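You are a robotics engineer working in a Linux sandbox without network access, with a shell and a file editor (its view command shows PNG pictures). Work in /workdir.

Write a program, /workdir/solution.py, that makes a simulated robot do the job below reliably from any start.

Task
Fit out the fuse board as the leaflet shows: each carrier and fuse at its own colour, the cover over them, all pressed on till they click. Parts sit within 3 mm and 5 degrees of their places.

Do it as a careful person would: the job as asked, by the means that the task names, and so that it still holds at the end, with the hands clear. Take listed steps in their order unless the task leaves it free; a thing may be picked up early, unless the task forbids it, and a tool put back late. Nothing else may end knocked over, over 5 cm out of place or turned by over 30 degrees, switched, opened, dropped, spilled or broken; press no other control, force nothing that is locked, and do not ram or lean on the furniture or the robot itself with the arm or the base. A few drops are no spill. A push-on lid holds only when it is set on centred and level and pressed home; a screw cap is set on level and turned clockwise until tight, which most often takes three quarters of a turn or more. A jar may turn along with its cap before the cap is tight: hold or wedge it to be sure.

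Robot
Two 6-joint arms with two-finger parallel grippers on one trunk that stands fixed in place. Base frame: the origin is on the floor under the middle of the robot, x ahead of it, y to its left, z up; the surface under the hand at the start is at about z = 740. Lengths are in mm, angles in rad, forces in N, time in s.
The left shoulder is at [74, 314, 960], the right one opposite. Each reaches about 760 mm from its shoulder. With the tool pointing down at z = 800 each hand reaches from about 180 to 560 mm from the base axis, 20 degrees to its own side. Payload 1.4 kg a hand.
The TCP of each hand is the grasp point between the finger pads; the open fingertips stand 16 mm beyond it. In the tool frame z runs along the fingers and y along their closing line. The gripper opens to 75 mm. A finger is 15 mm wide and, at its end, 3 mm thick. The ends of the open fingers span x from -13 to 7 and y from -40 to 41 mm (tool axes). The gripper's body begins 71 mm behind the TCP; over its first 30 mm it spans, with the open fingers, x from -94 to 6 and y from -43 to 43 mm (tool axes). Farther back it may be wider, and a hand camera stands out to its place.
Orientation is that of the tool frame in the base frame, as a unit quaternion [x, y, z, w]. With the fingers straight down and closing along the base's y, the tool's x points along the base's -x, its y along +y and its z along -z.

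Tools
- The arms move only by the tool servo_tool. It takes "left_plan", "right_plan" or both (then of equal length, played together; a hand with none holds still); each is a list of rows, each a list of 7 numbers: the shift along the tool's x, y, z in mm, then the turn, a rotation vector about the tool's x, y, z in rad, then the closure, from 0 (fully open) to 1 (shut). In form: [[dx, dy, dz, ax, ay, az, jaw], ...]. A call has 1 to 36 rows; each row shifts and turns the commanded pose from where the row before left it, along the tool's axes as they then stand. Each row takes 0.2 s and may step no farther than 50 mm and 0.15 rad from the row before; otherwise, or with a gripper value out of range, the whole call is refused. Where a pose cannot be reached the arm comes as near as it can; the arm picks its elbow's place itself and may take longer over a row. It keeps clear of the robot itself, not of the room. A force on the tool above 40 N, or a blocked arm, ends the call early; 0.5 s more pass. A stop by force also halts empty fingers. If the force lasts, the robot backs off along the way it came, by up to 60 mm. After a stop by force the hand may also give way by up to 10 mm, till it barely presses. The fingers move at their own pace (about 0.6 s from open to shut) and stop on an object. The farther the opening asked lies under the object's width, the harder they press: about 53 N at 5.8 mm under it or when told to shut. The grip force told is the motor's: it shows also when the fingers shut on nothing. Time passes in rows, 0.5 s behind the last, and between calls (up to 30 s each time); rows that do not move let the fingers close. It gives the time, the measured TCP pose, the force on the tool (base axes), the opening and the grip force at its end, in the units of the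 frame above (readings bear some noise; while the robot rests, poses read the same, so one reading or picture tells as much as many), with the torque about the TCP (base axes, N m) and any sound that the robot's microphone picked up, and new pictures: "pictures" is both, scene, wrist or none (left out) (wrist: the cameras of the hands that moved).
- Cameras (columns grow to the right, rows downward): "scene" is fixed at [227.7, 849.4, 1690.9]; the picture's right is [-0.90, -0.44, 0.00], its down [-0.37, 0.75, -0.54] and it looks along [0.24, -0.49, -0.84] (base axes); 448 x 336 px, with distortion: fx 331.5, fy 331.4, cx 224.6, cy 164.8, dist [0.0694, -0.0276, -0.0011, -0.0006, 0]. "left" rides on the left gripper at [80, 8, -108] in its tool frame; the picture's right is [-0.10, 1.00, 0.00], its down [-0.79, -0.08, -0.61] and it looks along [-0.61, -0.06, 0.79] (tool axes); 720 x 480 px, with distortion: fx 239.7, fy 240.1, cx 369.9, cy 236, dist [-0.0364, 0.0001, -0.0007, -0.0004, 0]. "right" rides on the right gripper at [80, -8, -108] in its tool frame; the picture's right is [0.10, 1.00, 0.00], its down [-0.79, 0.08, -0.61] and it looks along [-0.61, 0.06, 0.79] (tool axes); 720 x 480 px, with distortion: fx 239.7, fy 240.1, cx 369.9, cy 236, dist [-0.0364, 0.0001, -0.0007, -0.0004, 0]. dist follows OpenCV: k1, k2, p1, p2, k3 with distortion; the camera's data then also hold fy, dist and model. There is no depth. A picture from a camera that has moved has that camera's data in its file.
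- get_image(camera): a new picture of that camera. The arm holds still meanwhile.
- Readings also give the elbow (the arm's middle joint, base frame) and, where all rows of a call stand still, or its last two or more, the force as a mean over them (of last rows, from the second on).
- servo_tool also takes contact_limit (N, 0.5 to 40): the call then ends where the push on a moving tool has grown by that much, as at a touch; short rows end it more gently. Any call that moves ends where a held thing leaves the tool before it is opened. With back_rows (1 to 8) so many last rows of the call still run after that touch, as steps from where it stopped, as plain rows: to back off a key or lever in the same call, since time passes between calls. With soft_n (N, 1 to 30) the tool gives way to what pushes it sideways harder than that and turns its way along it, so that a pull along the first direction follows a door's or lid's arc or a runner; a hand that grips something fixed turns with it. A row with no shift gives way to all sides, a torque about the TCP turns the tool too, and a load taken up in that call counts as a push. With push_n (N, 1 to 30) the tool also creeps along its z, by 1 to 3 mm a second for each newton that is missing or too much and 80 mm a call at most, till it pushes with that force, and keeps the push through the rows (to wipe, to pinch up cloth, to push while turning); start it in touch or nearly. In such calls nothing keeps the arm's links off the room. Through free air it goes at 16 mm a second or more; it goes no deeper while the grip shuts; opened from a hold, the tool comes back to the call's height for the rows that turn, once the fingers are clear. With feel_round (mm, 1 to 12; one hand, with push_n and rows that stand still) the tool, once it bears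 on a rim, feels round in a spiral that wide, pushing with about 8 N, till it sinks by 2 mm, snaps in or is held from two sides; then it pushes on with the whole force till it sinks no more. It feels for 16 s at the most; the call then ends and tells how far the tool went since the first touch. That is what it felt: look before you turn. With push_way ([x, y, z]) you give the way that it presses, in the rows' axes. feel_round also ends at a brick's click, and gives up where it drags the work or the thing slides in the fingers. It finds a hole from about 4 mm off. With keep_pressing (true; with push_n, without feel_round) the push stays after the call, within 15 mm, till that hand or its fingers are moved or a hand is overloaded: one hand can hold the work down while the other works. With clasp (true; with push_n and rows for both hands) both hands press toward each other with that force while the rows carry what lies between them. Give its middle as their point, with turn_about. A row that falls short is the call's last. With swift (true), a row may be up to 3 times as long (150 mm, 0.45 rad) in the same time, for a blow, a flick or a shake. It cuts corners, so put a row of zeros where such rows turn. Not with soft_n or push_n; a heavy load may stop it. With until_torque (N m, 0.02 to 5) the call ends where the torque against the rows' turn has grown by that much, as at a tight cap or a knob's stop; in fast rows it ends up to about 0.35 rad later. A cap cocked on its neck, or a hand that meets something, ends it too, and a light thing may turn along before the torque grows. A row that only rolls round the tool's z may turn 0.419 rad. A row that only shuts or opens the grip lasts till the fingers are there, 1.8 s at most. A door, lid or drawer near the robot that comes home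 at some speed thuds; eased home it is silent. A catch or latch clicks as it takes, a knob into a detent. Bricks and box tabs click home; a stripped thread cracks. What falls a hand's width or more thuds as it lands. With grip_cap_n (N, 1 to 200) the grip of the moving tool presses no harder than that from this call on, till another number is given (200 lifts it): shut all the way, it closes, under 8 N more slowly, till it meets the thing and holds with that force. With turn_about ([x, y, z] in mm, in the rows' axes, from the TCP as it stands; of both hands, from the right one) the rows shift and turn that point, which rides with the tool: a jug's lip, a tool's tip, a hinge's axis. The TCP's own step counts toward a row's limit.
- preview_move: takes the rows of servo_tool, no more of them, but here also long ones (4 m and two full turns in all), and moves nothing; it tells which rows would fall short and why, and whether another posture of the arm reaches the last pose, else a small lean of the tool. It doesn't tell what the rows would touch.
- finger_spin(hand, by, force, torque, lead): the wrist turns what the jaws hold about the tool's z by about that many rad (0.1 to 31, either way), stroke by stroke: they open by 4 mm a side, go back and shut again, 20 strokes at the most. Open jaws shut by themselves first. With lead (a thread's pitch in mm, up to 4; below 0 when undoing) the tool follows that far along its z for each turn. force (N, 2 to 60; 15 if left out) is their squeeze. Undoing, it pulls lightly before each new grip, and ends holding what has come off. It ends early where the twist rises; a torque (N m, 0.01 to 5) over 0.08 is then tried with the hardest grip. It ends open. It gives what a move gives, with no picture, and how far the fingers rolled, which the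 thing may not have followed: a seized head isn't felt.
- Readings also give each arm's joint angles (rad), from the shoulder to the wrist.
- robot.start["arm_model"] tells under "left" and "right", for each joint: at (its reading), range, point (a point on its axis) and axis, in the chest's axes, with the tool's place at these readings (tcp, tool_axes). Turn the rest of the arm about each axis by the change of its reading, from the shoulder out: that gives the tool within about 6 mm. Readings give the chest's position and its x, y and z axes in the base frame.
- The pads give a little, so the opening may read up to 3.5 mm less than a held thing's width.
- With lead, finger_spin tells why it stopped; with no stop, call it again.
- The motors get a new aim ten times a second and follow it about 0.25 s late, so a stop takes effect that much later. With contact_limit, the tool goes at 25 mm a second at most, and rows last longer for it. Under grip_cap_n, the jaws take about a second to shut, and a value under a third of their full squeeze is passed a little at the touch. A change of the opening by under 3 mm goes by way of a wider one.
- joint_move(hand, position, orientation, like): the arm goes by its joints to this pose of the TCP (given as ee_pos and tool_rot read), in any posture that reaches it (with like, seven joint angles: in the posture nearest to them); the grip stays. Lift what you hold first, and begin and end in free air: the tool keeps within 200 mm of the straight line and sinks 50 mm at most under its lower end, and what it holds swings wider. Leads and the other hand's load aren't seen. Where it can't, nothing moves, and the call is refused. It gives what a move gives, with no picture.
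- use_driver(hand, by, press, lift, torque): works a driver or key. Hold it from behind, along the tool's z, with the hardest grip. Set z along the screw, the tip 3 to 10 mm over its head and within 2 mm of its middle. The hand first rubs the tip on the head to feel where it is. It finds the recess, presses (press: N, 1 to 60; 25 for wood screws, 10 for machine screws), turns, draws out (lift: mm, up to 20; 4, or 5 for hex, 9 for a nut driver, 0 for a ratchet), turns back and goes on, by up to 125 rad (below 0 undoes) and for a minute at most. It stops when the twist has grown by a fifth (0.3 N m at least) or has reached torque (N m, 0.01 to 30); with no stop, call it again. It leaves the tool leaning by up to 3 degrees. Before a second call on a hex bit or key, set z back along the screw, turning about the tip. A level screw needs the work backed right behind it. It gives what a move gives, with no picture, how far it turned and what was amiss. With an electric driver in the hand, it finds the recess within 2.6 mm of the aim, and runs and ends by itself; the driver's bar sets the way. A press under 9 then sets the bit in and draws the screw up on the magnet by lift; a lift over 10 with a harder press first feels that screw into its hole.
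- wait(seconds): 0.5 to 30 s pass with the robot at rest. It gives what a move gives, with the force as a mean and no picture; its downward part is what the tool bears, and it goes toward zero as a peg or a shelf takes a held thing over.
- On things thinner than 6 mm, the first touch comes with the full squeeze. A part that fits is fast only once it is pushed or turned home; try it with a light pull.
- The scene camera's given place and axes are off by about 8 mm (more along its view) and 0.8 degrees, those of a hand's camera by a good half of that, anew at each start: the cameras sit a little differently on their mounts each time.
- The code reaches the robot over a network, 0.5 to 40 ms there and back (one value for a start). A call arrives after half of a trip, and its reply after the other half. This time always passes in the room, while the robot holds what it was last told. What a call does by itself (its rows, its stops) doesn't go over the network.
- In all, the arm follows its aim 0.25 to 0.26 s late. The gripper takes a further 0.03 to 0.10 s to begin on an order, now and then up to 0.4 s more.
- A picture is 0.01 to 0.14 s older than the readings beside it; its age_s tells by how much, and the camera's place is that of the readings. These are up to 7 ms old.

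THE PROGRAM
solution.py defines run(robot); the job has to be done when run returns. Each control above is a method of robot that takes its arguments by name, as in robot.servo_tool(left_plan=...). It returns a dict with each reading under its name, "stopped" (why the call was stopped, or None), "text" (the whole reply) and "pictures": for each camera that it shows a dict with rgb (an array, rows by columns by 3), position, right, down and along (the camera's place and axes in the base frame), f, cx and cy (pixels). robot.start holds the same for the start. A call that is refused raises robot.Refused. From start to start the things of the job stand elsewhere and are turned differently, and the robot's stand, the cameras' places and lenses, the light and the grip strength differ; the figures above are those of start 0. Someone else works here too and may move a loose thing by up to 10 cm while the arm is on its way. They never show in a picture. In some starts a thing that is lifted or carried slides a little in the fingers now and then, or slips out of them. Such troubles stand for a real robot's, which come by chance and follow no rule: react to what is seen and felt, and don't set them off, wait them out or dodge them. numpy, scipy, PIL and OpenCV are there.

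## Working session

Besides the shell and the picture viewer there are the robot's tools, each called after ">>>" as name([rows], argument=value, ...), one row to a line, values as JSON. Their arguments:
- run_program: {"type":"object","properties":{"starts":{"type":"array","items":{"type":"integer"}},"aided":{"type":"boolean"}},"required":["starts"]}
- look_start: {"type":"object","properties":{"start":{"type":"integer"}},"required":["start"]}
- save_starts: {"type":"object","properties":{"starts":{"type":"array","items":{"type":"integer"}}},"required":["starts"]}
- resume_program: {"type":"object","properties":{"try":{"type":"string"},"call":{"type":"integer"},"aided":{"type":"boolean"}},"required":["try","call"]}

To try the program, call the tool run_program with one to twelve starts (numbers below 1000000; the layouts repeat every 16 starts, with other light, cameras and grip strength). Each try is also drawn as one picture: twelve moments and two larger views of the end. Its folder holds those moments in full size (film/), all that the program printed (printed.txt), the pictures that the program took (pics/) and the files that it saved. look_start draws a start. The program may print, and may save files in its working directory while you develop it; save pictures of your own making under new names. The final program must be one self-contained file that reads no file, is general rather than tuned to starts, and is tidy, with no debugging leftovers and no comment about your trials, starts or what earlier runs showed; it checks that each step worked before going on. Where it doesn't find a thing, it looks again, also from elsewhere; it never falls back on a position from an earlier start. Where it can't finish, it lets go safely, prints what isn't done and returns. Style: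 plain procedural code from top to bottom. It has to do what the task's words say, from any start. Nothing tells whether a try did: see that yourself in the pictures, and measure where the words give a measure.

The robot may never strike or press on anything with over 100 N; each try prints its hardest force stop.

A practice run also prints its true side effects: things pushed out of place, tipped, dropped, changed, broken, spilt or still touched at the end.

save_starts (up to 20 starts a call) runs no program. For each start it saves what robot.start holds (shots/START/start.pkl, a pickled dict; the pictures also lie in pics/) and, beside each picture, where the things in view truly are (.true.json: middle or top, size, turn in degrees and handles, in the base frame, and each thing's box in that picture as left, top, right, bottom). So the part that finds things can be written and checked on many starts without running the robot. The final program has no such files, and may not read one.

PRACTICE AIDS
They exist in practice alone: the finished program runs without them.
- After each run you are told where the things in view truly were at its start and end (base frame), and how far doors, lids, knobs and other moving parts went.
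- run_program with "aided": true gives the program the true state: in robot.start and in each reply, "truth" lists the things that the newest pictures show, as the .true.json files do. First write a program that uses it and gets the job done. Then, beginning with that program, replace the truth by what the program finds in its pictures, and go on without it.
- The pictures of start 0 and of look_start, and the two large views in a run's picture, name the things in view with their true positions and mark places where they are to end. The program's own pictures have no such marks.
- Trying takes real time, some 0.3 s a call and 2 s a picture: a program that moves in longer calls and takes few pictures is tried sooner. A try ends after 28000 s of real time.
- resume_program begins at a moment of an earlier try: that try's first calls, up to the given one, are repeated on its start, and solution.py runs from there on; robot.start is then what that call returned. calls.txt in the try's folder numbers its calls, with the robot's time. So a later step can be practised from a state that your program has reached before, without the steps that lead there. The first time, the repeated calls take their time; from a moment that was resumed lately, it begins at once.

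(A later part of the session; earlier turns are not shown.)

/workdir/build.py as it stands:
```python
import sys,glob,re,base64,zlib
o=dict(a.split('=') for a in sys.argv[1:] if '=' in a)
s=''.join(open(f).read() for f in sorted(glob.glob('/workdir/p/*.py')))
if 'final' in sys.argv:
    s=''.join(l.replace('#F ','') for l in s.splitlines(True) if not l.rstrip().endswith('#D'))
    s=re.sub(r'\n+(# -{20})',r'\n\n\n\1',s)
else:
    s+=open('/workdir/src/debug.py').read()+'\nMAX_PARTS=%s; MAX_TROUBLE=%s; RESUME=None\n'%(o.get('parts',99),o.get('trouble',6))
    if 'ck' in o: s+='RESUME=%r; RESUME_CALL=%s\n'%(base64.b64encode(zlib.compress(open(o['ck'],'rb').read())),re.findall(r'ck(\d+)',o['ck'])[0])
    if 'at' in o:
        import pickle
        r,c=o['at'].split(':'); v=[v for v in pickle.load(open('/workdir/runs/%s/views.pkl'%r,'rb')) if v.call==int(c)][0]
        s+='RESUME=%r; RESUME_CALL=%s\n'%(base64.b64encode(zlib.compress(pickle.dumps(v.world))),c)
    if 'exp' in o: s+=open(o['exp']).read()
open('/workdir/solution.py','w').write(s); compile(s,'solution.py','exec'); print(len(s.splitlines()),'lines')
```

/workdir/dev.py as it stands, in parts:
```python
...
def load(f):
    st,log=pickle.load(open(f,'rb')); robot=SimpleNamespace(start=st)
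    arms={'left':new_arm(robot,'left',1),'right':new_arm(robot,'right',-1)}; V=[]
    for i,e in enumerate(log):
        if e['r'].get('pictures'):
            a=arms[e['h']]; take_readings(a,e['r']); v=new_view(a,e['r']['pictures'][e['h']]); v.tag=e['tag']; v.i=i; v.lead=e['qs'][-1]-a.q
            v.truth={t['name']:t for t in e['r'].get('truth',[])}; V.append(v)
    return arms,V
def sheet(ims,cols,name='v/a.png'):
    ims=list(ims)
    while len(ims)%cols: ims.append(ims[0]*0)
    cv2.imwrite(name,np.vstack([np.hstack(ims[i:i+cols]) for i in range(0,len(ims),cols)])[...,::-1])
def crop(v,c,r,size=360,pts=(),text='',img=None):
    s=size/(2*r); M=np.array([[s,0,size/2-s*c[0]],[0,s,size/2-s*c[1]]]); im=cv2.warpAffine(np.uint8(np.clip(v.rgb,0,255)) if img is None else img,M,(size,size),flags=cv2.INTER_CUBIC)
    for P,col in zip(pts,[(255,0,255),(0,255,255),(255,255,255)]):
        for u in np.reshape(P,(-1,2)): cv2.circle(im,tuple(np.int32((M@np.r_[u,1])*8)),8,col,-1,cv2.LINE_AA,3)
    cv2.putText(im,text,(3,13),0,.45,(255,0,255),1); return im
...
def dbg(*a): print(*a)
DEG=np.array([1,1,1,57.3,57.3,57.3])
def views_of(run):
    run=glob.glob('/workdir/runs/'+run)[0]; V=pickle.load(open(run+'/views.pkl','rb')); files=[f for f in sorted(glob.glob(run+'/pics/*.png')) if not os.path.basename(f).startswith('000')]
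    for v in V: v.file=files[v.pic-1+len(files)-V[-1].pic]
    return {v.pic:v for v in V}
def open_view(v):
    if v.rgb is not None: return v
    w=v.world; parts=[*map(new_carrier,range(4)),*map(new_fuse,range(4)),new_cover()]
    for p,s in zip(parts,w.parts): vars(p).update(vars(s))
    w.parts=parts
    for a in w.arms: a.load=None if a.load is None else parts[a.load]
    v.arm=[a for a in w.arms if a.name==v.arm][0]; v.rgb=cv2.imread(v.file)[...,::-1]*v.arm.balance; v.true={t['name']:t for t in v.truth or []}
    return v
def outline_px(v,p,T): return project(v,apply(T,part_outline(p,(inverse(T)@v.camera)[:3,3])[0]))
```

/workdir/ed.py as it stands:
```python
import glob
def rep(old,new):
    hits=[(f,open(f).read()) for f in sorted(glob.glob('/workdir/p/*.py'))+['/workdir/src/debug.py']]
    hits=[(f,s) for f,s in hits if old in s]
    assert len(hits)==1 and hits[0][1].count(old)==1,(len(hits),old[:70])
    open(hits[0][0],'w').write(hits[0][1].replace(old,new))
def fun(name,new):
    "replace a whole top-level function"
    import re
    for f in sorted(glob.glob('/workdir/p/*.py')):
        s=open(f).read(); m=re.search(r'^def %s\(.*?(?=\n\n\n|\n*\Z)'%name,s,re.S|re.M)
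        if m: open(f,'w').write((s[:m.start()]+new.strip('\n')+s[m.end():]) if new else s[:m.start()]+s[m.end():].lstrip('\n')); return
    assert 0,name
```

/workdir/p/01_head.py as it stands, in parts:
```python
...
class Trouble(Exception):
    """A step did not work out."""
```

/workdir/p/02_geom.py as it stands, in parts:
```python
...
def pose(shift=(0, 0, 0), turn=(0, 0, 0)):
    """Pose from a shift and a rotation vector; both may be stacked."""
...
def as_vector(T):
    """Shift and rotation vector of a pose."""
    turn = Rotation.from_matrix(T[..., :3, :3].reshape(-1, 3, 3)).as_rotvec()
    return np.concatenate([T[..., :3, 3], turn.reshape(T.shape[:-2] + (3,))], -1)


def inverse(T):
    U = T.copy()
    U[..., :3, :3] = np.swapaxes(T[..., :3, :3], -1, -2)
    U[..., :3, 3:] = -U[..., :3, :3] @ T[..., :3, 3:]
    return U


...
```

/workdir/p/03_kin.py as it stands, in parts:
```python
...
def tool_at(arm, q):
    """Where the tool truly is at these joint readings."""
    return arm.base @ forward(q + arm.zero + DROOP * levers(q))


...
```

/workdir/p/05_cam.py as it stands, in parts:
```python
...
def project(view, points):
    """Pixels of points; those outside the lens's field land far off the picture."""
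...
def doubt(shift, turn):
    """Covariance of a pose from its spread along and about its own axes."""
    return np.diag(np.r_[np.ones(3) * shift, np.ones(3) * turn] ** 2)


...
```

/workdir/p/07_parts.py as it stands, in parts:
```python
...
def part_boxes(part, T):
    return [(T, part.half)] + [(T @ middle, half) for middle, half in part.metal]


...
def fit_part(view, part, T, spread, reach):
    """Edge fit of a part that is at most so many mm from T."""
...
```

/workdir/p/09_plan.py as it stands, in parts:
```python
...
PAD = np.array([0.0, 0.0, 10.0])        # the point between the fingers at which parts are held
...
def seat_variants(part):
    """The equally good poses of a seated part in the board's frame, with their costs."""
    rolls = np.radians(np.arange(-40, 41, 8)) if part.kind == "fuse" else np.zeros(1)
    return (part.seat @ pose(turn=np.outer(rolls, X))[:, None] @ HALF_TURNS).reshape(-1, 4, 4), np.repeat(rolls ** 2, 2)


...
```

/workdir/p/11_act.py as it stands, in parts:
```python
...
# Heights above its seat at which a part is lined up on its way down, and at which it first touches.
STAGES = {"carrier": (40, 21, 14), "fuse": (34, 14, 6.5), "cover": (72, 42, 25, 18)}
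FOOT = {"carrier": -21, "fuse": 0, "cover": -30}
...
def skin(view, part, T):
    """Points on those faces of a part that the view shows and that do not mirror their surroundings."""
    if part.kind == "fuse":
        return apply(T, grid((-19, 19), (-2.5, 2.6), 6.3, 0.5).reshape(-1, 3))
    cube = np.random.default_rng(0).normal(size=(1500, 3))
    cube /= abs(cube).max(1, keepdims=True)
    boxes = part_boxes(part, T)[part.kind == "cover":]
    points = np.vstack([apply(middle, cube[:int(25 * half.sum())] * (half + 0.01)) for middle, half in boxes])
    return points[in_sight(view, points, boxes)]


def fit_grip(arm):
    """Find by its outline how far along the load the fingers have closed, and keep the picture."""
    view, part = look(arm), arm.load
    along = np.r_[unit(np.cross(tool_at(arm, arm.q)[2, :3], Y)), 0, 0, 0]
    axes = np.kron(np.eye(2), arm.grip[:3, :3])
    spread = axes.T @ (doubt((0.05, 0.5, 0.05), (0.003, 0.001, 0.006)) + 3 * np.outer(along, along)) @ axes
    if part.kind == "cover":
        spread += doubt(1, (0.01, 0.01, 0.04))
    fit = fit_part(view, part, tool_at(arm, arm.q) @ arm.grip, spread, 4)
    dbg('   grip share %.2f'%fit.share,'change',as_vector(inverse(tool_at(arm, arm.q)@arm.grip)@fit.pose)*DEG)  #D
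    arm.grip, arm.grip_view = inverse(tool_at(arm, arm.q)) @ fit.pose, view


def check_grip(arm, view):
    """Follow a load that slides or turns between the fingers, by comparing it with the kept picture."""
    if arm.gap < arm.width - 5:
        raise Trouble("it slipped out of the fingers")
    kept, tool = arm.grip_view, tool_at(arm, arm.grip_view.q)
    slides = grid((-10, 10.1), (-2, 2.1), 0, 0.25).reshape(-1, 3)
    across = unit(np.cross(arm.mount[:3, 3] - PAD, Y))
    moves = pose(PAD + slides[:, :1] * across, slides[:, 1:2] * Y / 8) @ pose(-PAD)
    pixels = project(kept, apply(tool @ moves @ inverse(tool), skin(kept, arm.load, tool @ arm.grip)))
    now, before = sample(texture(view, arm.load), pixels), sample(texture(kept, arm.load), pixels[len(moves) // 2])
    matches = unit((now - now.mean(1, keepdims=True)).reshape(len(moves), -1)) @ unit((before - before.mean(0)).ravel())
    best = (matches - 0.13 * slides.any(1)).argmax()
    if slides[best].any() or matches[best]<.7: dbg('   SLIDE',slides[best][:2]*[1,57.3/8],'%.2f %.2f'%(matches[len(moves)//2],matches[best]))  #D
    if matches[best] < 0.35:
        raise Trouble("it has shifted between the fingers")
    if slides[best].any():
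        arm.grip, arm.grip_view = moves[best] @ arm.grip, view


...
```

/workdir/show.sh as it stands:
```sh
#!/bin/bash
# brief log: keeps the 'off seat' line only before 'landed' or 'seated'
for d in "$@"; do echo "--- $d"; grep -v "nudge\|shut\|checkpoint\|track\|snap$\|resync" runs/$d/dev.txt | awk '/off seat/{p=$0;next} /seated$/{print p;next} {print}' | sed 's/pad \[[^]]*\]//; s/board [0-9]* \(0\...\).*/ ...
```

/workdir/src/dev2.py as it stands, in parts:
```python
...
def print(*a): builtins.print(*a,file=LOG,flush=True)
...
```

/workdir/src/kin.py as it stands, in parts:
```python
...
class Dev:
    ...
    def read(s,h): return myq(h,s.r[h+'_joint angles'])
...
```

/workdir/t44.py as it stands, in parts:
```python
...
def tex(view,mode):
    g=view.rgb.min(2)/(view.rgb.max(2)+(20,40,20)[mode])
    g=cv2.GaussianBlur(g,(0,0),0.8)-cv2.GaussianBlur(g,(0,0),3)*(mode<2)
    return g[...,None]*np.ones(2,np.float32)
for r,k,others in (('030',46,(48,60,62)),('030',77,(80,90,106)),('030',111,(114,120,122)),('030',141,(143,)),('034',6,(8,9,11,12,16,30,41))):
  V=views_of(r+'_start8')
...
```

```bash
cd /workdir && W=170 bash show.sh 035_start8; sed -n '/== cover/,$p' runs/035_start8/dev.txt | grep "off seat\|track" | tr -s ' '
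```

```text
--- 035_start8
217/2 == yellow fuse [ 259.1 -113. 7. ] tilt 0 score [0.8] left lean 0 width 14 x 0 cost 1.4 seat roll 8
227/5 touched at -1.6
227/5 at grasp [ 0.1 -1.1 -0. -0.1 0.3 0.2] F [-4.5, 6.4, 5.4] gap 31.4 
229/6 grip share 0.65 change [ 0.7 0.1 -0. -0. 0. -0. ]
233/8 SLIDE [-0.8 -3.6] 0.65 0.91
243/13 landed [ 0.5 -0.1 1.8] corrected [ 1.5 -0.4 0. ]
252/18 landed [ 0.3 -0.1 -0.1] corrected [ 0.3 -0.1 0. ]
253/18 push F [-4.0, 0.5, 16.2] gap 12.5 
254/18 press F [2.9, -0.3, 25.6] gap 12.5 
258/21 off seat [-0.6 0.2 0.7 0.1 0.9 -0.4] true [-0.3 -0.3 1. ] yaw 0 tilt 7 b0.97
266/23 == red fuse [269.7 148. 7. ] tilt 0 score [0.83] left lean -6 width 14 x 0 cost 1.2 seat roll 16
272/25 touched at -0.3
272/25 at grasp [ 0.3 0.3 0. -0. 0. 0. ] F [-2.6, 2.6, 8.8] gap 31.1 
274/26 grip share 0.67 change [-0.2 -0. -0. 0. 0. 0. ]
288/32 landed [ 0.5 -0.5 0.5] corrected [ 0.8 -0.5 0. ]
289/32 push F [-4.8, 3.2, 15.1] gap 12.7 snap 
290/33 off seat [-0.1 0. 0.6 -0.1 1. -0.2] true [ 0.5 -0.4 0. ] yaw 0 tilt 13 b0.95
298/35 == blue fuse [275.5 65.7 7. ] tilt 0 score [0.86] left lean 6 width 14 x 0 cost 0.7 seat roll 0
304/37 touched at -0.9
304/37 at grasp [ 0.3 0.8 -0. -0.2 0.4 -0.2] F [-3.8, 5.2, 7.9] gap 31.4 
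306/38 grip share 0.65 change [-0. 0.1 -0. 0. 0. -0. ]
316/43 landed [-0.2 0.2 0.5] corrected [ 0.1 -0. 0. ]
317/43 push F [2.5, 0.3, 15.9] gap 12.7 snap 
318/44 off seat [-0.6 0.1 0.6 -0.5 0.9 0. ] true [0.9 0.4 0. ] yaw 0 tilt 1 b0.98
327/47 == cover [509.7 -30.4 30. ] tilt 0 score [0.91, 0.3] left lean 24 width 28 x 0 cost 0.8 seat roll 0
333/49 at grasp [-0.4 0.2 0.2 -0. -0.1 0. ] F [-6.2, 4.7, -0.5] gap 45.8 
335/50 grip share 0.96 change [-0.1 -0.3 -0.9 -0.2 -0. -0.1]
381/60 landed [-2.4 0. 1.1] corrected [-2.1 -1. -0. ]
399/65 landed [ -1.1 -0.5 -17.4] corrected [ -1.9 2.9 -13.7]
400/65 push F [-4.6, 0.1, 16.3] gap 28.8 
401/65 press F [-0.3, 0.3, 24.1] gap 28.8 snap 
403/66 off seat [ 0.7 -1. -0.6 -1.7 -0. -0.4] true [ 0.1 -0.6 0.3] yaw 0 tilt 0 b0.92
408/66 end real 570 cpu 15
329/48 track 0.92 [ 0.3 -0.8 0. 0. 0. -0.2]
332/49 track 0.87 [ 0.4 -0.9 0.3 0. 0. 0.5]
339/52 off seat [-1.7 -4.1 66.4 -1.1 0.3 -0. ] true [-1.3 -2.3 66.3] yaw 0 tilt 2 board 87 0.95 [-0.1 -2.2 0.8]
341/53 off seat [-0.4 -4.3 37.9 -1.1 -0. 0.2] true [ 0.1 -2.8 38.3] yaw 0 tilt 2 board 80 0.95 [-0.3 -2.5 0.5]
344/55 off seat [ 3.6 -2.3 25.2 -0.4 -0.5 -0.1] true [ 1.9 -1.9 24.3] yaw 0 tilt 4 board 76 0.92 [-0.4 -2.5 0. ]
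351/56 off seat [ 2.3 -0.2 24.8 -0.2 -0.3 -0.1] true [ 1. -0.1 24.3] yaw 0 tilt 4 board 95 0.94 [-0.1 -1.7 0.4]
358/57 off seat [ 2. 0.1 24.8 -0.2 -0.2 -0.1] true [ 1. -0.1 24.3] yaw 0 tilt 4 board 95 0.94 [-0.3 -1.4 0.4]
365/58 off seat [ 1.9 0.2 24.6 -0.2 -0.1 -0.1] true [ 0.5 0.8 24.3] yaw 0 tilt 4 board 95 0.96 [-0.4 -1.7 0.4]
372/59 off seat [ 1.8 0.2 24.6 -0.2 -0. -0.1] true [ 1. -0.1 24.3] yaw 0 tilt 4 board 92 0.94 [-0.4 -1.8 0.2]
381/60 off seat [ 1. -1.7 19.1 -0.9 -0.1 0. ] true [ 1.4 -1. 19.3] yaw 0 tilt 1 board 94 0.93 [-1.5 -1.2 -1.1]
382/61 off seat [ 1.7 -1. 18. -0.9 -0.1 0. ] true [ 1.4 -1. 19.3] yaw 0 tilt 1 board 92 0.92 [-1.5 -1.2 -1.1]
384/62 off seat [ 1.5 -1.7 19.1 -0.6 -0.1 -0.1] true [ 1.9 -1.9 19.3] yaw 0 tilt 1 board 100 0.95 [ 0.1 -0.6 0.7]
391/63 off seat [-2.1 1.1 23.5 0. 0.8 0.1] true [-1.7 0.8 24.3] yaw 0 tilt 1 board 99 0.94 [-0.2 -2.1 0.5]
396/64 off seat [-0.2 2.1 23.5 0.3 0.4 -0.1] true [ 0.1 1.7 24.3] yaw 0 tilt 1 board 96 0.95 [-0.4 -1.8 0.5]
399/65 off seat [ 0.8 0.2 0.6 -1.7 -0.1 -0.3] true [ 1. -0.1 1.3] yaw 0 tilt 1 board 101 0.92 [-1.4 -0.3 -0.7]
403/66 off seat [ 0.7 -1. -0.6 -1.7 -0. -0.4] true [ 0.1 -0.6 0.3] yaw 0 tilt 0 board 102 0.92 [-0.3 -0.7 0.3]
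```

View /workdir/runs/035_start8/film.png

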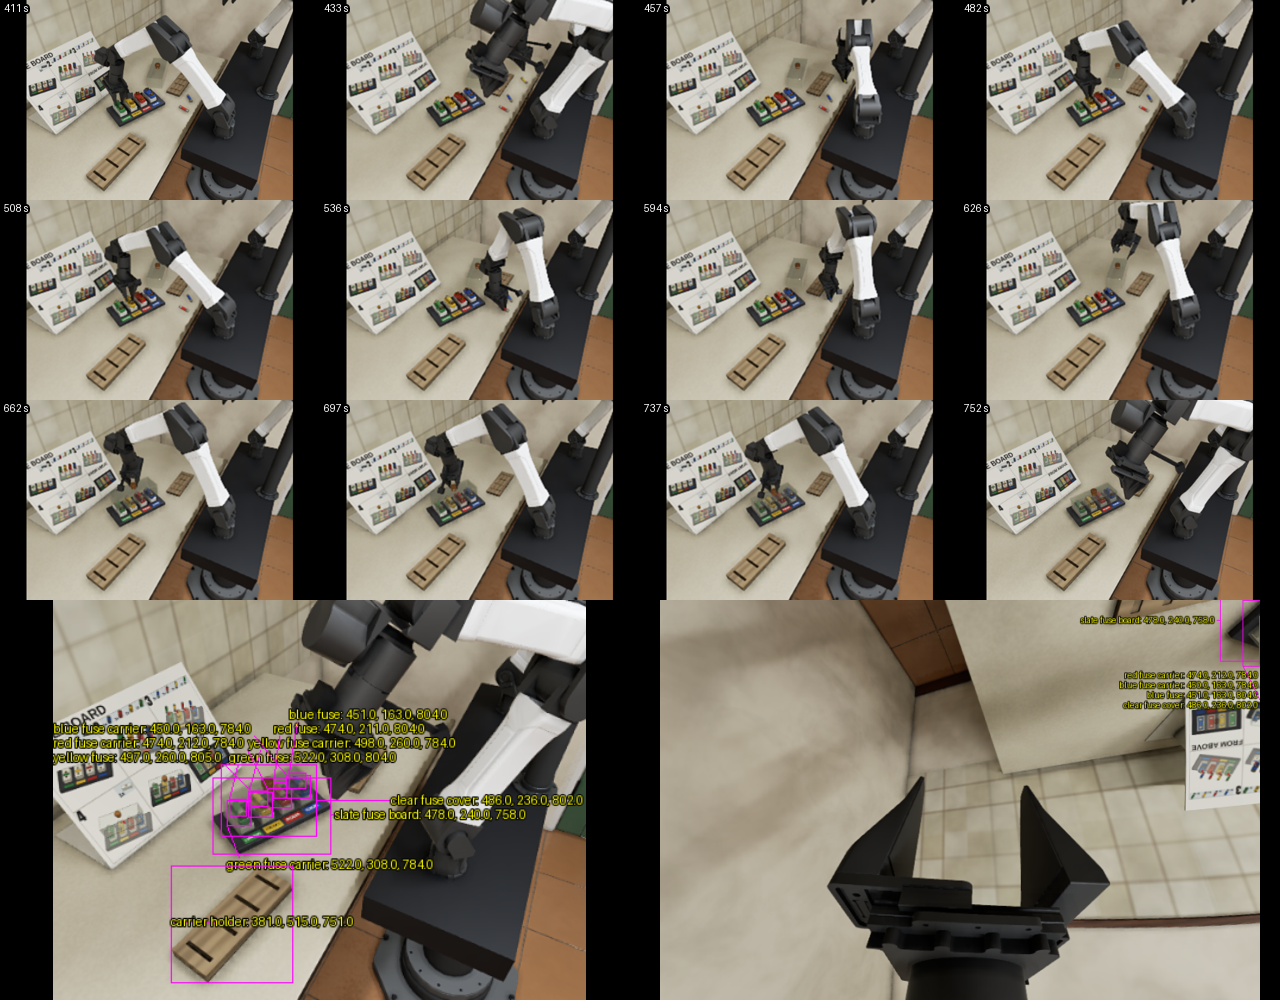

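```bash
cd /workdir && sed -n '/^253/,/^258/p' runs/035_start8/dev.txt | tr -s ' ' | cut -c1-140; cat > t47.py <<'E'
from dev import *
V=views_of('035_start8'); ims=[]
g=open_view(V[52]).arm.grip
for i in range(50,67):
    v=open_view(V[i]); p=v.world.parts[8]; T=tool_at(v.arm,v.q)@g
    piv=np.r_[np.cross(Y,g[:3,3]-PAD),Y]; axes=np.kron(np.eye(2),g[:3,:3])
    sp=axes.T@(np.outer(piv,piv)*0.05**2)@axes+doubt(.7,(.004,.004,.03))
    f=fit_part(v,p,T,sp,8); print(i,'%.2f'%f.share,f.hits,as_vector(inverse(T)@f.pose)*DEG,v.true['clear fuse cover']['tilt'],'est tilt %.1f'%np.degrees(np.arccos(f.pose[2,2])))
    if i in (51,53,57,65): ims.append(crop(v,project(v,T[:3,3]),190,500,[outline_px(v,p,f.pose)],text=str(i)))
sheet(ims,2)
E
python3 t47.py
```

```text
253/18 push pad [494.5 264.3 63.2] F [-4.0, 0.5, 16.2] gap 12.5 
254/18 press pad [493.7 264.7 60.2] F [2.9, -0.3, 25.6] gap 12.5 
255/18 >> joint_move snap
258/21 off seat [-0.6 0.2 0.7 0.1 0.9 -0.4] true [-0.3 -0.3 1. ] yaw 0 tilt 7 board 154 0.97 [-0.4 1. -0.7]
50 0.83 89 [ 0.26  0.75  0.1  -0.59  0.65  1.41] 0 est tilt 0.8
51 0.94 100 [-0.    0.07 -0.13  0.06 -0.1  -0.06] 1 est tilt 1.2
52 0.79 84 [ 0.18 -0.52  0.39 -0.49  0.43  0.43] 2 est tilt 1.6
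53 0.97 103 [ 0.08 -0.16  0.09  0.13 -0.06  0.05] 2 est tilt 1.0Traceback (most recent call last):
  File "/workdir/t47.py", line 5, in <module>
    v=open_view(V[i]); p=v.world.parts[8]; T=tool_at(v.arm,v.q)@g
                ~^^^
KeyError: 54
```

View /workdir/v/a.png

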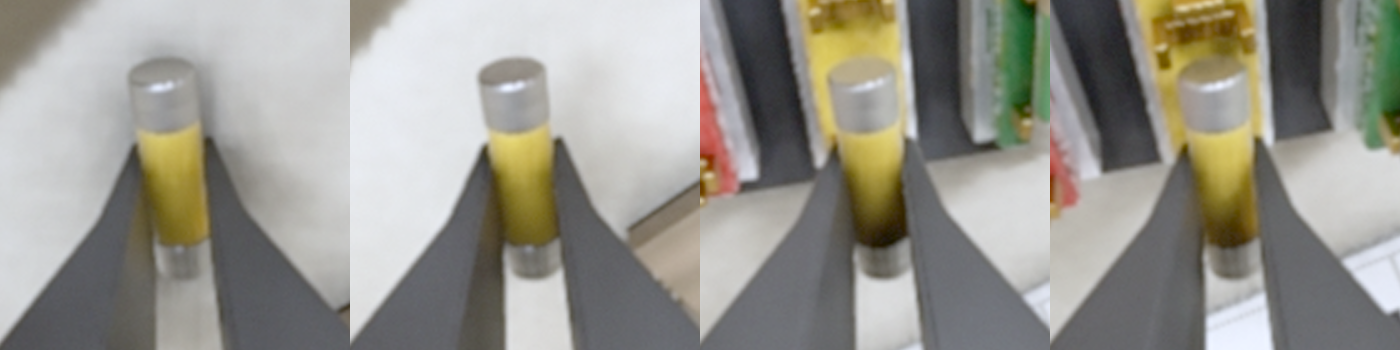

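```bash
cd /workdir && sed -i 's/for i in range(50,67):/for i in [i for i in range(50,67) if i in V]:/' t47.py && python3 t47.py
```

```text
50 0.83 89 [ 0.26  0.75  0.1  -0.59  0.65  1.41] 0 est tilt 0.8
51 0.94 100 [-0.    0.07 -0.13  0.06 -0.1  -0.06] 1 est tilt 1.2
52 0.79 84 [ 0.18 -0.52  0.39 -0.49  0.43  0.43] 2 est tilt 1.6
53 0.97 103 [ 0.08 -0.16  0.09  0.13 -0.06  0.05] 2 est tilt 1.0
55 0.98 102 [-2.08 -1.57  0.28 -2.48  2.73  0.09] 4 est tilt 3.8
56 0.94 98 [-1.92 -1.49  0.36 -2.28  2.5   0.06] 4 est tilt 3.3
57 0.98 103 [-1.94 -1.29  0.13 -2.21  2.51  0.03] 4 est tilt 3.4
58 0.97 102 [-1.81 -1.21  0.18 -2.08  2.38  0.04] 4 est tilt 3.3
59 0.98 103 [-1.76 -1.13  0.19 -1.98  2.27  0.02] 4 est tilt 3.2
60 0.95 101 [0.03 0.53 0.08 0.22 0.   0.05] 1 est tilt 1.1
61 0.95 101 [ 0.08  0.51  0.04  0.31 -0.09  0.06] 1 est tilt 1.0
62 0.96 102 [0.   0.53 0.07 0.16 0.09 0.04] 1 est tilt 0.6
63 0.81 85 [ 0.18 -0.8   0.83 -0.62  0.67  0.64] 1 est tilt 1.5
64 0.62 66 [ 0.08 -0.05  0.31 -0.22  0.38  0.32] 1 est tilt 0.7
65 0.96 102 [ 0.02  0.56  0.02  0.34 -0.2   0.01] 1 est tilt 1.7
66 0.83 89 [ 0.06  1.87  0.62  0.74 -0.31  0.03] 0 est tilt 1.2
```

View /workdir/v/a.png

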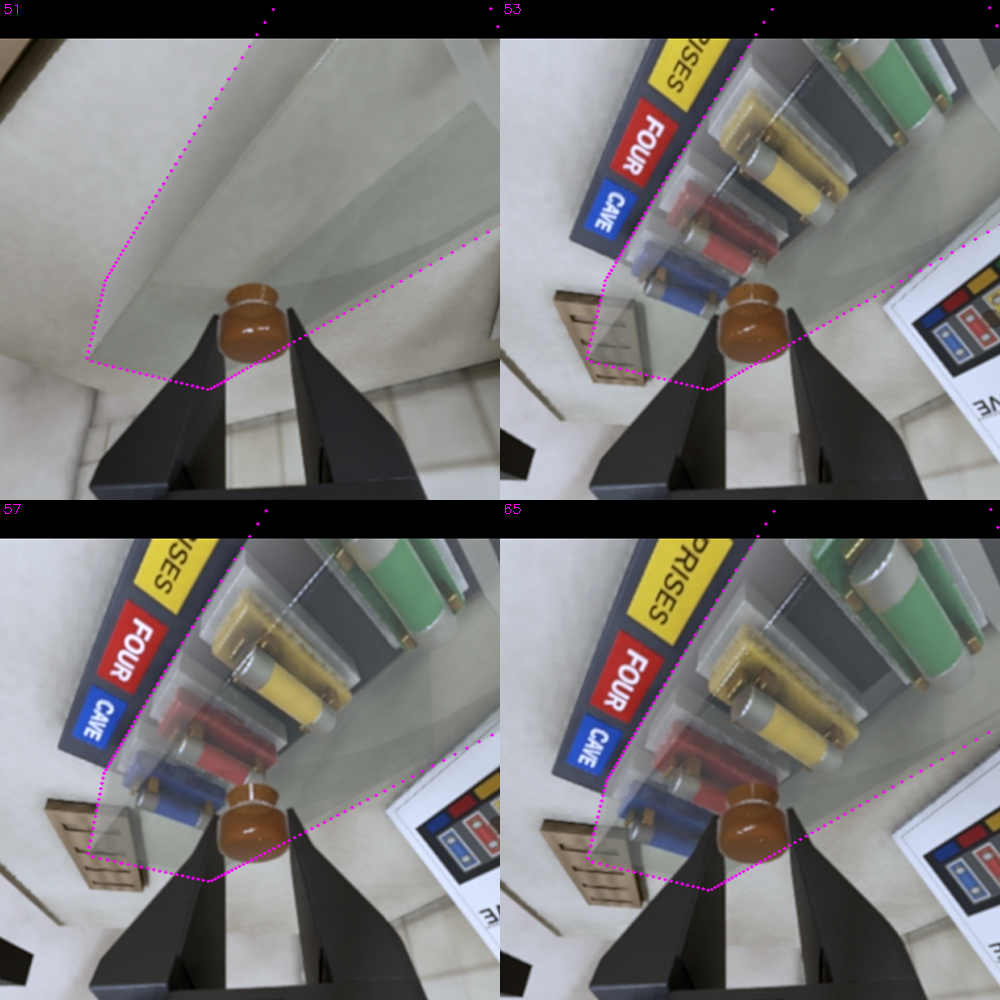

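```bash
cd /workdir && python3 - <<'E'
s=open('t44.py').read()
s=s.replace("g=view.rgb.min(2)/(view.rgb.max(2)+(20,40,20)[mode])","m=view.rgb.min(2); M=view.rgb.max(2); g=[m,m-.25*M,m-.25*M][mode]")
s=s.replace("-cv2.GaussianBlur(g,(0,0),3)*(mode<2)","-cv2.GaussianBlur(g,(0,0),3)\n    if mode!=1: g=g/(cv2.GaussianBlur(M,(0,0),6)+20)")
s=s.replace("(8,9,11,12,16,30,41))","(8,9,30,41)),('035',6,(8,13,18,21))")
open('t44.py','w').write(s)
E
python3 t44.py
```

```text
030 46 48  |  0.25   0.0 0.94 0.95 |  0.00   0.0 0.95 0.95 |  0.25   0.0 0.95 0.95
030 46 60  |  0.25   0.0 0.94 0.95 |  0.00   0.0 0.96 0.96 |  0.00   0.0 0.96 0.96
030 46 62  | -0.50  -3.6 0.70 0.94 | -0.50  -3.6 0.63 0.93 | -0.25  -5.4 0.67 0.93
030 77 80  |  0.00   0.0 0.95 0.95 |  0.00   0.0 0.96 0.96 |  0.00   0.0 0.96 0.96
030 77 90  | -0.25  -1.8 0.86 0.93 | -0.50   0.0 0.89 0.94 | -0.25  -1.8 0.90 0.94
030 77 106  | -0.25  -3.6 0.69 0.91 | -0.25  -3.6 0.70 0.92 | -0.25  -3.6 0.73 0.93
030 111 114  |  0.00   0.0 0.93 0.93 |  0.00   0.0 0.94 0.94 |  0.00   0.0 0.94 0.94
030 111 120  | -0.25  -5.4 0.54 0.93 | -0.25  -5.4 0.56 0.92 | -0.25  -5.4 0.58 0.93
030 111 122  |  2.25  -7.2 0.23 0.86 |  2.25  -7.2 -0.08 0.84 |  2.25  -7.2 0.10 0.88
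030 141 143  | -0.50   0.0 0.68 0.73 | -0.25   0.0 0.72 0.76 | -0.25   0.0 0.74 0.77
034 6 8  | -0.50  -1.8 0.52 0.69 | -0.50  -1.8 0.63 0.74 | -0.75  -1.8 0.53 0.71
034 6 9  | -0.50  -1.8 0.61 0.76 | -0.50  -1.8 0.73 0.81 | -0.50  -1.8 0.66 0.81
034 6 30  | -0.50  -1.8 0.59 0.68 | -0.25  -1.8 0.69 0.73 | -0.50  -1.8 0.61 0.70
034 6 41  | -8.50   9.0 0.53 0.67 | -0.50  -1.8 0.68 0.74 | -0.50  -1.8 0.59 0.70
035 6 8  | -0.75  -3.6 0.24 0.69 | -0.75  -3.6 0.39 0.73 | -0.75  -3.6 0.28 0.73
035 6 13  | -0.75  -1.8 0.47 0.69 | -0.50  -1.8 0.58 0.75 | -0.50  -1.8 0.55 0.76
035 6 18  | -0.50  -3.6 0.46 0.68 | -0.50  -1.8 0.59 0.74 | -0.50  -1.8 0.56 0.75
035 6 21  | -8.00 -12.5 0.09 0.70 | -8.25  -7.2 0.30 0.72 | -8.25  -7.2 0.18 0.72
```

```bash
cd /workdir && cat > e1.py <<'E'
from ed import *
rep('''def check_grip(arm, view):
    """Follow a load that slides or turns between the fingers, by comparing it with the kept picture."""
    if arm.gap < arm.width - 5:
        raise Trouble("it slipped out of the fingers")
''','''def follow_cover(arm, view):
    """Follow by its outline how the cover swings and turns on its knob."""
    tool = tool_at(arm, arm.q)
    axes = np.kron(np.eye(2), arm.grip[:3, :3])
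    swing = np.r_[np.cross(Y, arm.grip[:3, 3] - PAD), Y] @ axes
    loose = np.outer(swing, swing) * 0.03 ** 2 + doubt(0, (0, 0, 0.02)) + axes.T @ doubt((1, 0.2, 1), 0.002) @ axes
    kept = best = fit_part(view, arm.load, tool @ arm.grip, doubt(0.02, 0.0005), 1)
    for swung, turned in itertools.product((0, -0.06, 0.06, -0.13, 0.13), (0, -0.05, 0.05)):
        if best.share < 0.9:
            start = tool @ pose(PAD, Y * swung) @ pose(-PAD) @ arm.grip @ pose(turn=Z * turned)
            best = max(best, fit_part(view, arm.load, start, loose, 4), key=lambda fit: fit.share)
    if best.share > kept.share + 0.06:
        dbg('   SWING %.2f %.2f'%(kept.share,best.share),as_vector(inverse(tool@arm.grip)@best.pose)*DEG)  #D
        arm.grip = inverse(tool) @ best.pose


def check_grip(arm, view):
    """Follow a load that slides or turns between the fingers, by comparing it with the kept picture."""
    if arm.gap < arm.width - 5:
        raise Trouble("it slipped out of the fingers")
    if arm.load.kind == "cover":
        return follow_cover(arm, view)
''')
rep('boxes = part_boxes(part, T)[part.kind == "cover":]\n    points','boxes = part_boxes(part, T)\n    points')
rep('''        spread += doubt(1, (0.01, 0.01, 0.04))
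''','''        spread += doubt(1, (0.003, 0.003, 0.02))
''')
rep("np.repeat(rolls ** 2, 2)","np.repeat(1.5 * abs(rolls), 2)")
rep('''-5, 5)
        entered''','''-5, 5) * (part.kind != "cover")
        entered''')
rep('''"cover": (72, 42, 25, 18)''','''"cover": (72, 44, 27, 19)''')
E
python3 e1.py; cat > t47.py <<'E'
from dev import *
import time
V=views_of('035_start8'); ims=[]
g=open_view(V[52]).arm.grip
for i in [i for i in range(50,67) if i in V]:
    v=open_view(V[i]); v.arm.grip=g; t=time.time(); follow_cover(v.arm,v); g=v.arm.grip; print(i,v.true['clear fuse cover']['tilt'],'est tilt %.1f'%np.degrees(np.arccos((tool_at(v.arm,v.q)@g)[2,2])),'%.2f'%(time.time()-t))
E
python3 t47.py
```

```text
50 0 est tilt 0.2 0.01
51 1 est tilt 1.3 0.01
52 2 est tilt 1.0 0.13
53 2 est tilt 1.1 0.01
   SWING 0.37 0.98 [-2.07 -1.53  0.28 -2.59  2.67  0.05]
55 4 est tilt 3.8 0.02
56 4 est tilt 3.7 0.01
57 4 est tilt 3.8 0.01
   SWING 0.89 0.97 [ 0.26  0.4  -0.12  0.34 -0.25 -0.  ]
58 4 est tilt 3.5 0.02
59 4 est tilt 3.5 0.01
   SWING 0.43 0.94 [ 1.87  1.74  0.01  2.37 -2.32  0.06]
60 1 est tilt 1.1 0.02
61 1 est tilt 1.1 0.01
62 1 est tilt 0.7 0.01
   SWING 0.78 0.88 [-0.11  0.29 -0.33  0.7  -0.55 -0.49]
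63 1 est tilt 0.9 0.13
   SWING 0.82 0.91 [ 0.08 -0.45  0.32 -0.51  0.55  0.49]
64 1 est tilt 0.6 0.02
65 1 est tilt 1.6 0.01
   SWING 0.83 0.90 [ 0.03  1.38  0.5   0.73 -0.5  -0.26]
66 0 est tilt 0.9 0.13
```

```bash
cd /workdir && python3 build.py trouble=2
```

```text
1544 lines
```

>>> run_program(starts=[0,1,2,4,6,7,12,14], aided=true)

```text
start 0: the program ran to its end; ended at 355 s after 138 calls; force stops 0; side effects: none; picture: runs/036_start0/film.png
truly, at the start (base frame, mm): slate fuse board middle [442.0, 283.0, 758.0], turned 15.0 degrees; green fuse carrier middle [414.0, 485.0, 769.0], turned -101.0 degrees; green fuse middle [354.0, -16.0, 757.0], turned -85.0 degrees; yellow fuse carrier middle [340.0, 657.0, 761.0], turned 56.0 degrees; yellow fuse middle [532.0, -21.0, 747.0], turned 67.0 degrees; red fuse carrier middle [451.0, 423.0, 769.0], turned -92.0 degrees; red fuse middle [342.0, 131.0, 747.0], turned -51.0 degrees; blue fuse carrier middle [496.0, 540.0, 769.0], turned -96.0 degrees; blue fuse middle [359.0, -64.0, 757.0], turned -85.0 degrees; clear fuse cover middle [604.0, -140.0, 783.0], turned -22.0 degrees; fuse holder middle [357.0, -41.0, 747.0], turned -85.0 degrees; carrier holder middle [454.0, 513.0, 751.0], turned -92.0 degrees
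truly, at the end (base frame, mm): slate fuse board middle [442.0, 283.0, 758.0], turned 15.0 degrees; green fuse carrier middle [362.0, 271.0, 784.0], turned -165.0 degrees; green fuse middle [354.0, -16.0, 757.0], turned -85.0 degrees; yellow fuse carrier middle [340.0, 657.0, 761.0], turned 56.0 degrees; yellow fuse middle [532.0, -21.0, 747.0], turned 67.0 degrees; red fuse carrier middle [451.0, 423.0, 769.0], turned -92.0 degrees; red fuse middle [342.0, 131.0, 747.0], turned -51.0 degrees; blue fuse carrier middle [496.0, 540.0, 769.0], turned -96.0 degrees; blue fuse middle [359.0, -64.0, 757.0], turned -85.0 degrees; clear fuse cover middle [604.0, -140.0, 783.0], turned -22.0 degrees; carrier holder middle [454.0, 513.0, 751.0], turned -92.0 degrees
yellow carrier: it is no longer where it was; looking again
yellow carrier: it is no longer where it was; looking again
yellow carrier: it is no longer where it was; looking again

start 1: the program ran to its end; ended at 609 s after 289 calls; force stops 0; side effects: none; picture: runs/036_start1/film.png
truly, at the start (base frame, mm): slate fuse board middle [511.0, 257.0, 758.0], turned 26.0 degrees; green fuse carrier middle [481.0, 576.0, 769.0], turned -77.0 degrees; green fuse middle [347.0, 30.0, 747.0], turned -86.0 degrees; yellow fuse carrier middle [635.0, 566.0, 761.0], turned -117.0 degrees; yellow fuse middle [407.0, -113.0, 747.0], turned 95.0 degrees; red fuse carrier middle [562.0, 438.0, 761.0], turned 80.0 degrees; red fuse middle [368.0, 81.0, 747.0], turned 51.0 degrees; blue fuse carrier middle [468.0, 634.0, 769.0], turned -77.0 degrees; blue fuse middle [472.0, 1.0, 757.0], turned -95.0 degrees; clear fuse cover middle [618.0, 14.0, 783.0], turned -79.0 degrees; fuse holder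 middle [474.0, 25.0, 747.0], turned -95.0 degrees; carrier holder middle [475.0, 605.0, 751.0], turned -77.0 degrees
truly, at the end (base frame, mm): slate fuse board middle [511.0, 257.0, 758.0], turned 26.0 degrees; green fuse carrier middle [434.0, 230.0, 784.0], turned -154.0 degrees; green fuse middle [347.0, 30.0, 747.0], turned -86.0 degrees; yellow fuse carrier middle [483.0, 253.0, 784.0], turned -154.0 degrees; yellow fuse middle [407.0, -113.0, 747.0], turned 95.0 degrees; red fuse carrier middle [531.0, 277.0, 784.0], turned 26.0 degrees; red fuse middle [368.0, 81.0, 747.0], turned 51.0 degrees; blue fuse carrier middle [553.0, 405.0, 753.0], turned 106.0 degrees; blue fuse middle [472.0, 1.0, 757.0], turned -95.0 degrees; clear fuse cover middle [618.0, 14.0, 783.0], turned -79.0 degrees; carrier holder middle [475.0, 605.0, 751.0], turned -77.0 degrees; leaflet middle [847.0, 295.0, 873.0], turned -78.0 degrees; fuse holder middle [474.0, 25.0, 747.0], turned -95.0 degrees
blue carrier: it slipped out of the fingers; looking again
blue carrier: the board is no longer where it was; looking again
blue carrier: it is no longer where it was; looking again

start 2: the program ran to its end; ended at 420 s after 166 calls; force stops 0; side effects: fb carrier1 is still touched; picture: runs/036_start2/film.png
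truly, at the start (base frame, mm): slate fuse board middle [560.0, 151.0, 758.0], turned -89.0 degrees; green fuse carrier middle [594.0, 446.0, 769.0], turned -95.0 degrees; green fuse middle [515.0, -105.0, 757.0], turned -90.0 degrees; yellow fuse carrier middle [465.0, 458.0, 761.0], turned 127.0 degrees; yellow fuse middle [427.0, -253.0, 747.0], turned -93.0 degrees; red fuse carrier middle [554.0, 376.0, 769.0], turned -140.0 degrees; red fuse middle [428.0, 87.0, 747.0], turned 42.0 degrees; blue fuse carrier middle [599.0, 506.0, 769.0], turned -95.0 degrees; blue fuse middle [421.0, -191.0, 747.0], turned -81.0 degrees; clear fuse cover middle [643.0, -210.0, 783.0], turned -101.0 degrees; fuse holder middle [515.0, -130.0, 747.0], turned -90.0 degrees; carrier holder middle [596.0, 476.0, 751.0], turned -95.0 degrees
truly, at the end (base frame, mm): slate fuse board middle [560.0, 151.0, 758.0], turned -89.0 degrees; green fuse carrier middle [567.0, 233.0, 784.0], turned -89.0 degrees; green fuse middle [515.0, -105.0, 757.0], turned -90.0 degrees; yellow fuse carrier middle [571.0, 182.0, 814.0], turned 91.0 degrees; yellow fuse middle [427.0, -253.0, 747.0], turned -93.0 degrees; red fuse carrier middle [554.0, 376.0, 769.0], turned -140.0 degrees; red fuse middle [428.0, 87.0, 747.0], turned 42.0 degrees; blue fuse carrier middle [599.0, 506.0, 769.0], turned -95.0 degrees; blue fuse middle [421.0, -191.0, 747.0], turned -81.0 degrees; clear fuse cover middle [643.0, -210.0, 783.0], turned -101.0 degrees; leaflet middle [863.0, 110.0, 873.0], turned -102.0 degrees; carrier holder middle [596.0, 476.0, 751.0], turned -95.0 degrees; fuse holder middle [515.0, -130.0, 747.0], turned -90.0 degrees
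yellow carrier: it is no longer where it was; looking again
yellow carrier: it has shifted between the fingers; looking again
yellow carrier: it has shifted between the fingers; looking again

start 4: the program ran to its end; ended at 613 s after 289 calls; force stops 0; side effects: fb carrier3 is still touched; picture: runs/036_start4/film.png
truly, at the start (base frame, mm): slate fuse board middle [505.0, 171.0, 758.0], turned -2.0 degrees; green fuse carrier middle [598.0, 352.0, 769.0], turned -105.0 degrees; green fuse middle [370.0, -125.0, 747.0], turned 125.0 degrees; yellow fuse carrier middle [400.0, 480.0, 761.0], turned 126.0 degrees; yellow fuse middle [503.0, -183.0, 757.0], turned -76.0 degrees; red fuse carrier middle [436.0, 293.0, 761.0], turned 42.0 degrees; red fuse middle [347.0, 39.0, 747.0], turned 14.0 degrees; blue fuse carrier middle [614.0, 410.0, 769.0], turned -105.0 degrees; blue fuse middle [492.0, -137.0, 757.0], turned -76.0 degrees; clear fuse cover middle [640.0, -73.0, 783.0], turned -93.0 degrees; fuse holder middle [486.0, -114.0, 747.0], turned -76.0 degrees; carrier holder middle [606.0, 381.0, 751.0], turned -105.0 degrees
truly, at the end (base frame, mm): slate fuse board middle [505.0, 171.0, 758.0], turned -2.0 degrees; green fuse carrier middle [424.0, 184.0, 784.0], turned 178.0 degrees; green fuse middle [370.0, -125.0, 747.0], turned 125.0 degrees; yellow fuse carrier middle [478.0, 181.0, 784.0], turned -2.0 degrees; yellow fuse middle [503.0, -183.0, 757.0], turned -76.0 degrees; red fuse carrier middle [532.0, 180.0, 784.0], turned -2.0 degrees; red fuse middle [347.0, 39.0, 747.0], turned 14.0 degrees; blue fuse carrier middle [587.0, 177.0, 784.0], turned 178.0 degrees; blue fuse middle [492.0, -137.0,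 757.0], turned -76.0 degrees; clear fuse cover middle [640.0, -73.0, 783.0], turned -93.0 degrees; carrier holder middle [606.0, 381.0, 751.0], turned -105.0 degrees; leaflet middle [825.0, 107.0, 873.0], turned -93.0 degrees; fuse holder middle [486.0, -114.0, 747.0], turned -76.0 degrees
blue carrier: the board is no longer where it was; looking again
blue carrier: it is no longer where it was; looking again
blue carrier: it slipped out of the fingers; looking again

start 6: the program ran to its end; ended at 276 s after 111 calls; force stops 0; side effects: none; picture: runs/036_start6/film.png
truly, at the start (base frame, mm): slate fuse board middle [560.0, 96.0, 758.0], turned 88.0 degrees; green fuse carrier middle [394.0, 404.0, 769.0], turned -113.0 degrees; green fuse middle [426.0, -107.0, 757.0], turned -86.0 degrees; yellow fuse carrier middle [432.0, 607.0, 761.0], turned 142.0 degrees; yellow fuse middle [490.0, -281.0, 747.0], turned 61.0 degrees; red fuse carrier middle [370.0, 349.0, 769.0], turned -113.0 degrees; red fuse middle [325.0, -1.0, 747.0], turned -31.0 degrees; blue fuse carrier middle [417.0, 459.0, 769.0], turned -113.0 degrees; blue fuse middle [346.0, -240.0, 747.0], turned 166.0 degrees; clear fuse cover middle [653.0, -175.0, 783.0], turned 33.0 degrees; fuse holder middle [428.0, -132.0, 747.0], turned -86.0 degrees; carrier holder middle [405.0, 432.0, 751.0], turned -113.0 degrees
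truly, at the end (base frame, mm): slate fuse board middle [560.0, 96.0, 758.0], turned 88.0 degrees; green fuse carrier middle [435.0, 380.0, 768.0], turned -104.0 degrees; green fuse middle [426.0, -107.0, 757.0], turned -86.0 degrees; yellow fuse carrier middle [432.0, 607.0, 761.0], turned 142.0 degrees; yellow fuse middle [490.0, -281.0, 747.0], turned 61.0 degrees; red fuse carrier middle [370.0, 349.0, 769.0], turned -113.0 degrees; red fuse middle [325.0, -1.0, 747.0], turned -31.0 degrees; blue fuse carrier middle [417.0, 459.0, 769.0], turned -113.0 degrees; blue fuse middle [346.0, -240.0, 747.0], turned 166.0 degrees; clear fuse cover middle [653.0, -175.0, 783.0], turned 33.0 degrees; carrier holder middle [405.0, 432.0, 751.0], turned -113.0 degrees; fuse holder middle [428.0, -132.0, 747.0], turned -86.0 degrees
green carrier: the arm was stopped on its way; looking again
green carrier: it is not to be seen; looking again
green carrier: it is not to be seen; looking again

start 7: the program ran to its end; ended at 395 s after 169 calls; force stops 0; side effects: none; picture: runs/036_start7/film.png
truly, at the start (base frame, mm): slate fuse board middle [513.0, 183.0, 758.0], turned -66.0 degrees; green fuse carrier middle [572.0, 447.0, 769.0], turned -126.0 degrees; green fuse middle [465.0, -55.0, 757.0], turned -90.0 degrees; yellow fuse carrier middle [570.0, 673.0, 761.0], turned 83.0 degrees; yellow fuse middle [492.0, -240.0, 747.0], turned 169.0 degrees; red fuse carrier middle [537.0, 399.0, 769.0], turned -126.0 degrees; red fuse middle [358.0, 49.0, 747.0], turned 112.0 degrees; blue fuse carrier middle [608.0, 495.0, 769.0], turned -126.0 degrees; blue fuse middle [465.0, -103.0, 757.0], turned -90.0 degrees; clear fuse cover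 middle [651.0, -110.0, 783.0], turned -6.0 degrees; fuse holder middle [465.0, -80.0, 747.0], turned -90.0 degrees; carrier holder middle [590.0, 471.0, 751.0], turned -126.0 degrees
truly, at the end (base frame, mm): slate fuse board middle [513.0, 183.0, 758.0], turned -66.0 degrees; green fuse carrier middle [489.0, 260.0, 784.0], turned -66.0 degrees; green fuse middle [465.0, -55.0, 757.0], turned -90.0 degrees; yellow fuse carrier middle [566.0, 645.0, 753.0], turned -104.0 degrees; yellow fuse middle [492.0, -240.0, 747.0], turned 169.0 degrees; red fuse middle [358.0, 49.0, 747.0], turned 112.0 degrees; blue fuse carrier middle [608.0, 495.0, 769.0], turned -126.0 degrees; blue fuse middle [465.0, -103.0, 757.0], turned -90.0 degrees; clear fuse cover middle [651.0, -110.0, 783.0], turned -6.0 degrees; carrier holder middle [590.0, 471.0, 751.0], turned -126.0 degrees; leaflet middle [823.0, 298.0, 873.0], turned -92.0 degrees
yellow carrier: it is no longer where it was; looking again
yellow carrier: it is no longer where it was; looking again
yellow carrier: it is no longer where it was; looking again

start 12: the program ran to its end; ended at 614 s after 272 calls; force stops 0; side effects: fb carrier3 is still touched; picture: runs/036_start12/film.png
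truly, at the start (base frame, mm): slate fuse board middle [519.0, 161.0, 758.0], turned 91.0 degrees; green fuse carrier middle [467.0, 395.0, 769.0], turned -94.0 degrees; green fuse middle [457.0, -141.0, 757.0], turned -101.0 degrees; yellow fuse carrier middle [492.0, 616.0, 761.0], turned 78.0 degrees; yellow fuse middle [353.0, -215.0, 747.0], turned -115.0 degrees; red fuse carrier middle [462.0, 336.0, 769.0], turned -94.0 degrees; red fuse middle [332.0, 46.0, 747.0], turned 73.0 degrees; blue fuse carrier middle [471.0, 455.0, 769.0], turned -94.0 degrees; blue fuse middle [448.0, -188.0, 757.0], turned -101.0 degrees; clear fuse cover middle [628.0, -102.0, 783.0], turned 76.0 degrees; fuse holder middle [453.0, -165.0, 747.0], turned -101.0 degrees; carrier holder middle [469.0, 425.0, 751.0], turned -94.0 degrees
truly, at the end (base frame, mm): slate fuse board middle [519.0, 161.0, 758.0], turned 91.0 degrees; green fuse carrier middle [511.0, 80.0, 784.0], turned -89.0 degrees; green fuse middle [457.0, -141.0, 757.0], turned -101.0 degrees; yellow fuse carrier middle [510.0, 134.0, 784.0], turned 91.0 degrees; yellow fuse middle [353.0, -215.0, 747.0], turned -115.0 degrees; red fuse carrier middle [509.0, 188.0, 784.0], turned -89.0 degrees; red fuse middle [332.0, 46.0, 747.0], turned 73.0 degrees; blue fuse carrier middle [508.0, 240.0, 803.0], turned -89.0 degrees; blue fuse middle [448.0, -188.0, 757.0], turned -101.0 degrees; clear fuse cover middle [628.0, -102.0, 783.0], turned 76.0 degrees; carrier holder middle [469.0, 425.0, 751.0], turned -94.0 degrees; leaflet middle [819.0, 132.0, 873.0], turned -94.0 degrees; fuse holder middle [453.0, -165.0, 747.0], turned -101.0 degrees
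blue carrier: the board is no longer where it was; looking again
blue carrier: the board is no longer where it was; looking again
blue carrier: the board is no longer where it was; looking again

start 14: the program ran to its end; ended at 594 s after 265 calls; force stops 0; side effects: fb carrier3 is still touched; picture: runs/036_start14/film.png
truly, at the start (base frame, mm): slate fuse board middle [497.0, 134.0, 758.0], turned 106.0 degrees; green fuse carrier middle [568.0, 426.0, 769.0], turned -85.0 degrees; green fuse middle [427.0, -110.0, 757.0], turned -81.0 degrees; yellow fuse carrier middle [505.0, 625.0, 761.0], turned 64.0 degrees; yellow fuse middle [516.0, -341.0, 747.0], turned 151.0 degrees; red fuse carrier middle [574.0, 366.0, 769.0], turned -85.0 degrees; red fuse middle [420.0, -62.0, 757.0], turned -81.0 degrees; blue fuse carrier middle [343.0, 476.0, 761.0], turned -124.0 degrees; blue fuse middle [305.0, -112.0, 747.0], turned -76.0 degrees; clear fuse cover middle [574.0, -157.0, 783.0], turned -71.0 degrees; fuse holder middle [431.0, -134.0, 747.0], turned -81.0 degrees; carrier holder middle [566.0, 456.0, 751.0], turned -85.0 degrees
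truly, at the end (base frame, mm): slate fuse board middle [497.0, 134.0, 758.0], turned 106.0 degrees; green fuse carrier middle [511.0, 53.0, 784.0], turned -74.0 degrees; green fuse middle [427.0, -110.0, 757.0], turned -81.0 degrees; yellow fuse carrier middle [495.0, 105.0, 784.0], turned 106.0 degrees; yellow fuse middle [516.0, -341.0, 747.0], turned 151.0 degrees; red fuse carrier middle [481.0, 157.0, 784.0], turned -74.0 degrees; red fuse middle [420.0, -62.0, 757.0], turned -81.0 degrees; blue fuse carrier middle [466.0, 209.0, 790.0], turned -74.0 degrees; blue fuse middle [305.0, -112.0, 747.0], turned -76.0 degrees; clear fuse cover middle [574.0, -157.0, 783.0], turned -71.0 degrees; carrier holder middle [566.0, 456.0, 751.0], turned -85.0 degrees; leaflet middle [773.0, 94.0, 873.0], turned -86.0 degrees; fuse holder middle [431.0, -134.0, 747.0], turned -81.0 degrees
blue carrier: the board is no longer where it was; looking again
blue carrier: the board is no longer where it was; looking again
blue carrier: the board is no longer where it was; looking again
```

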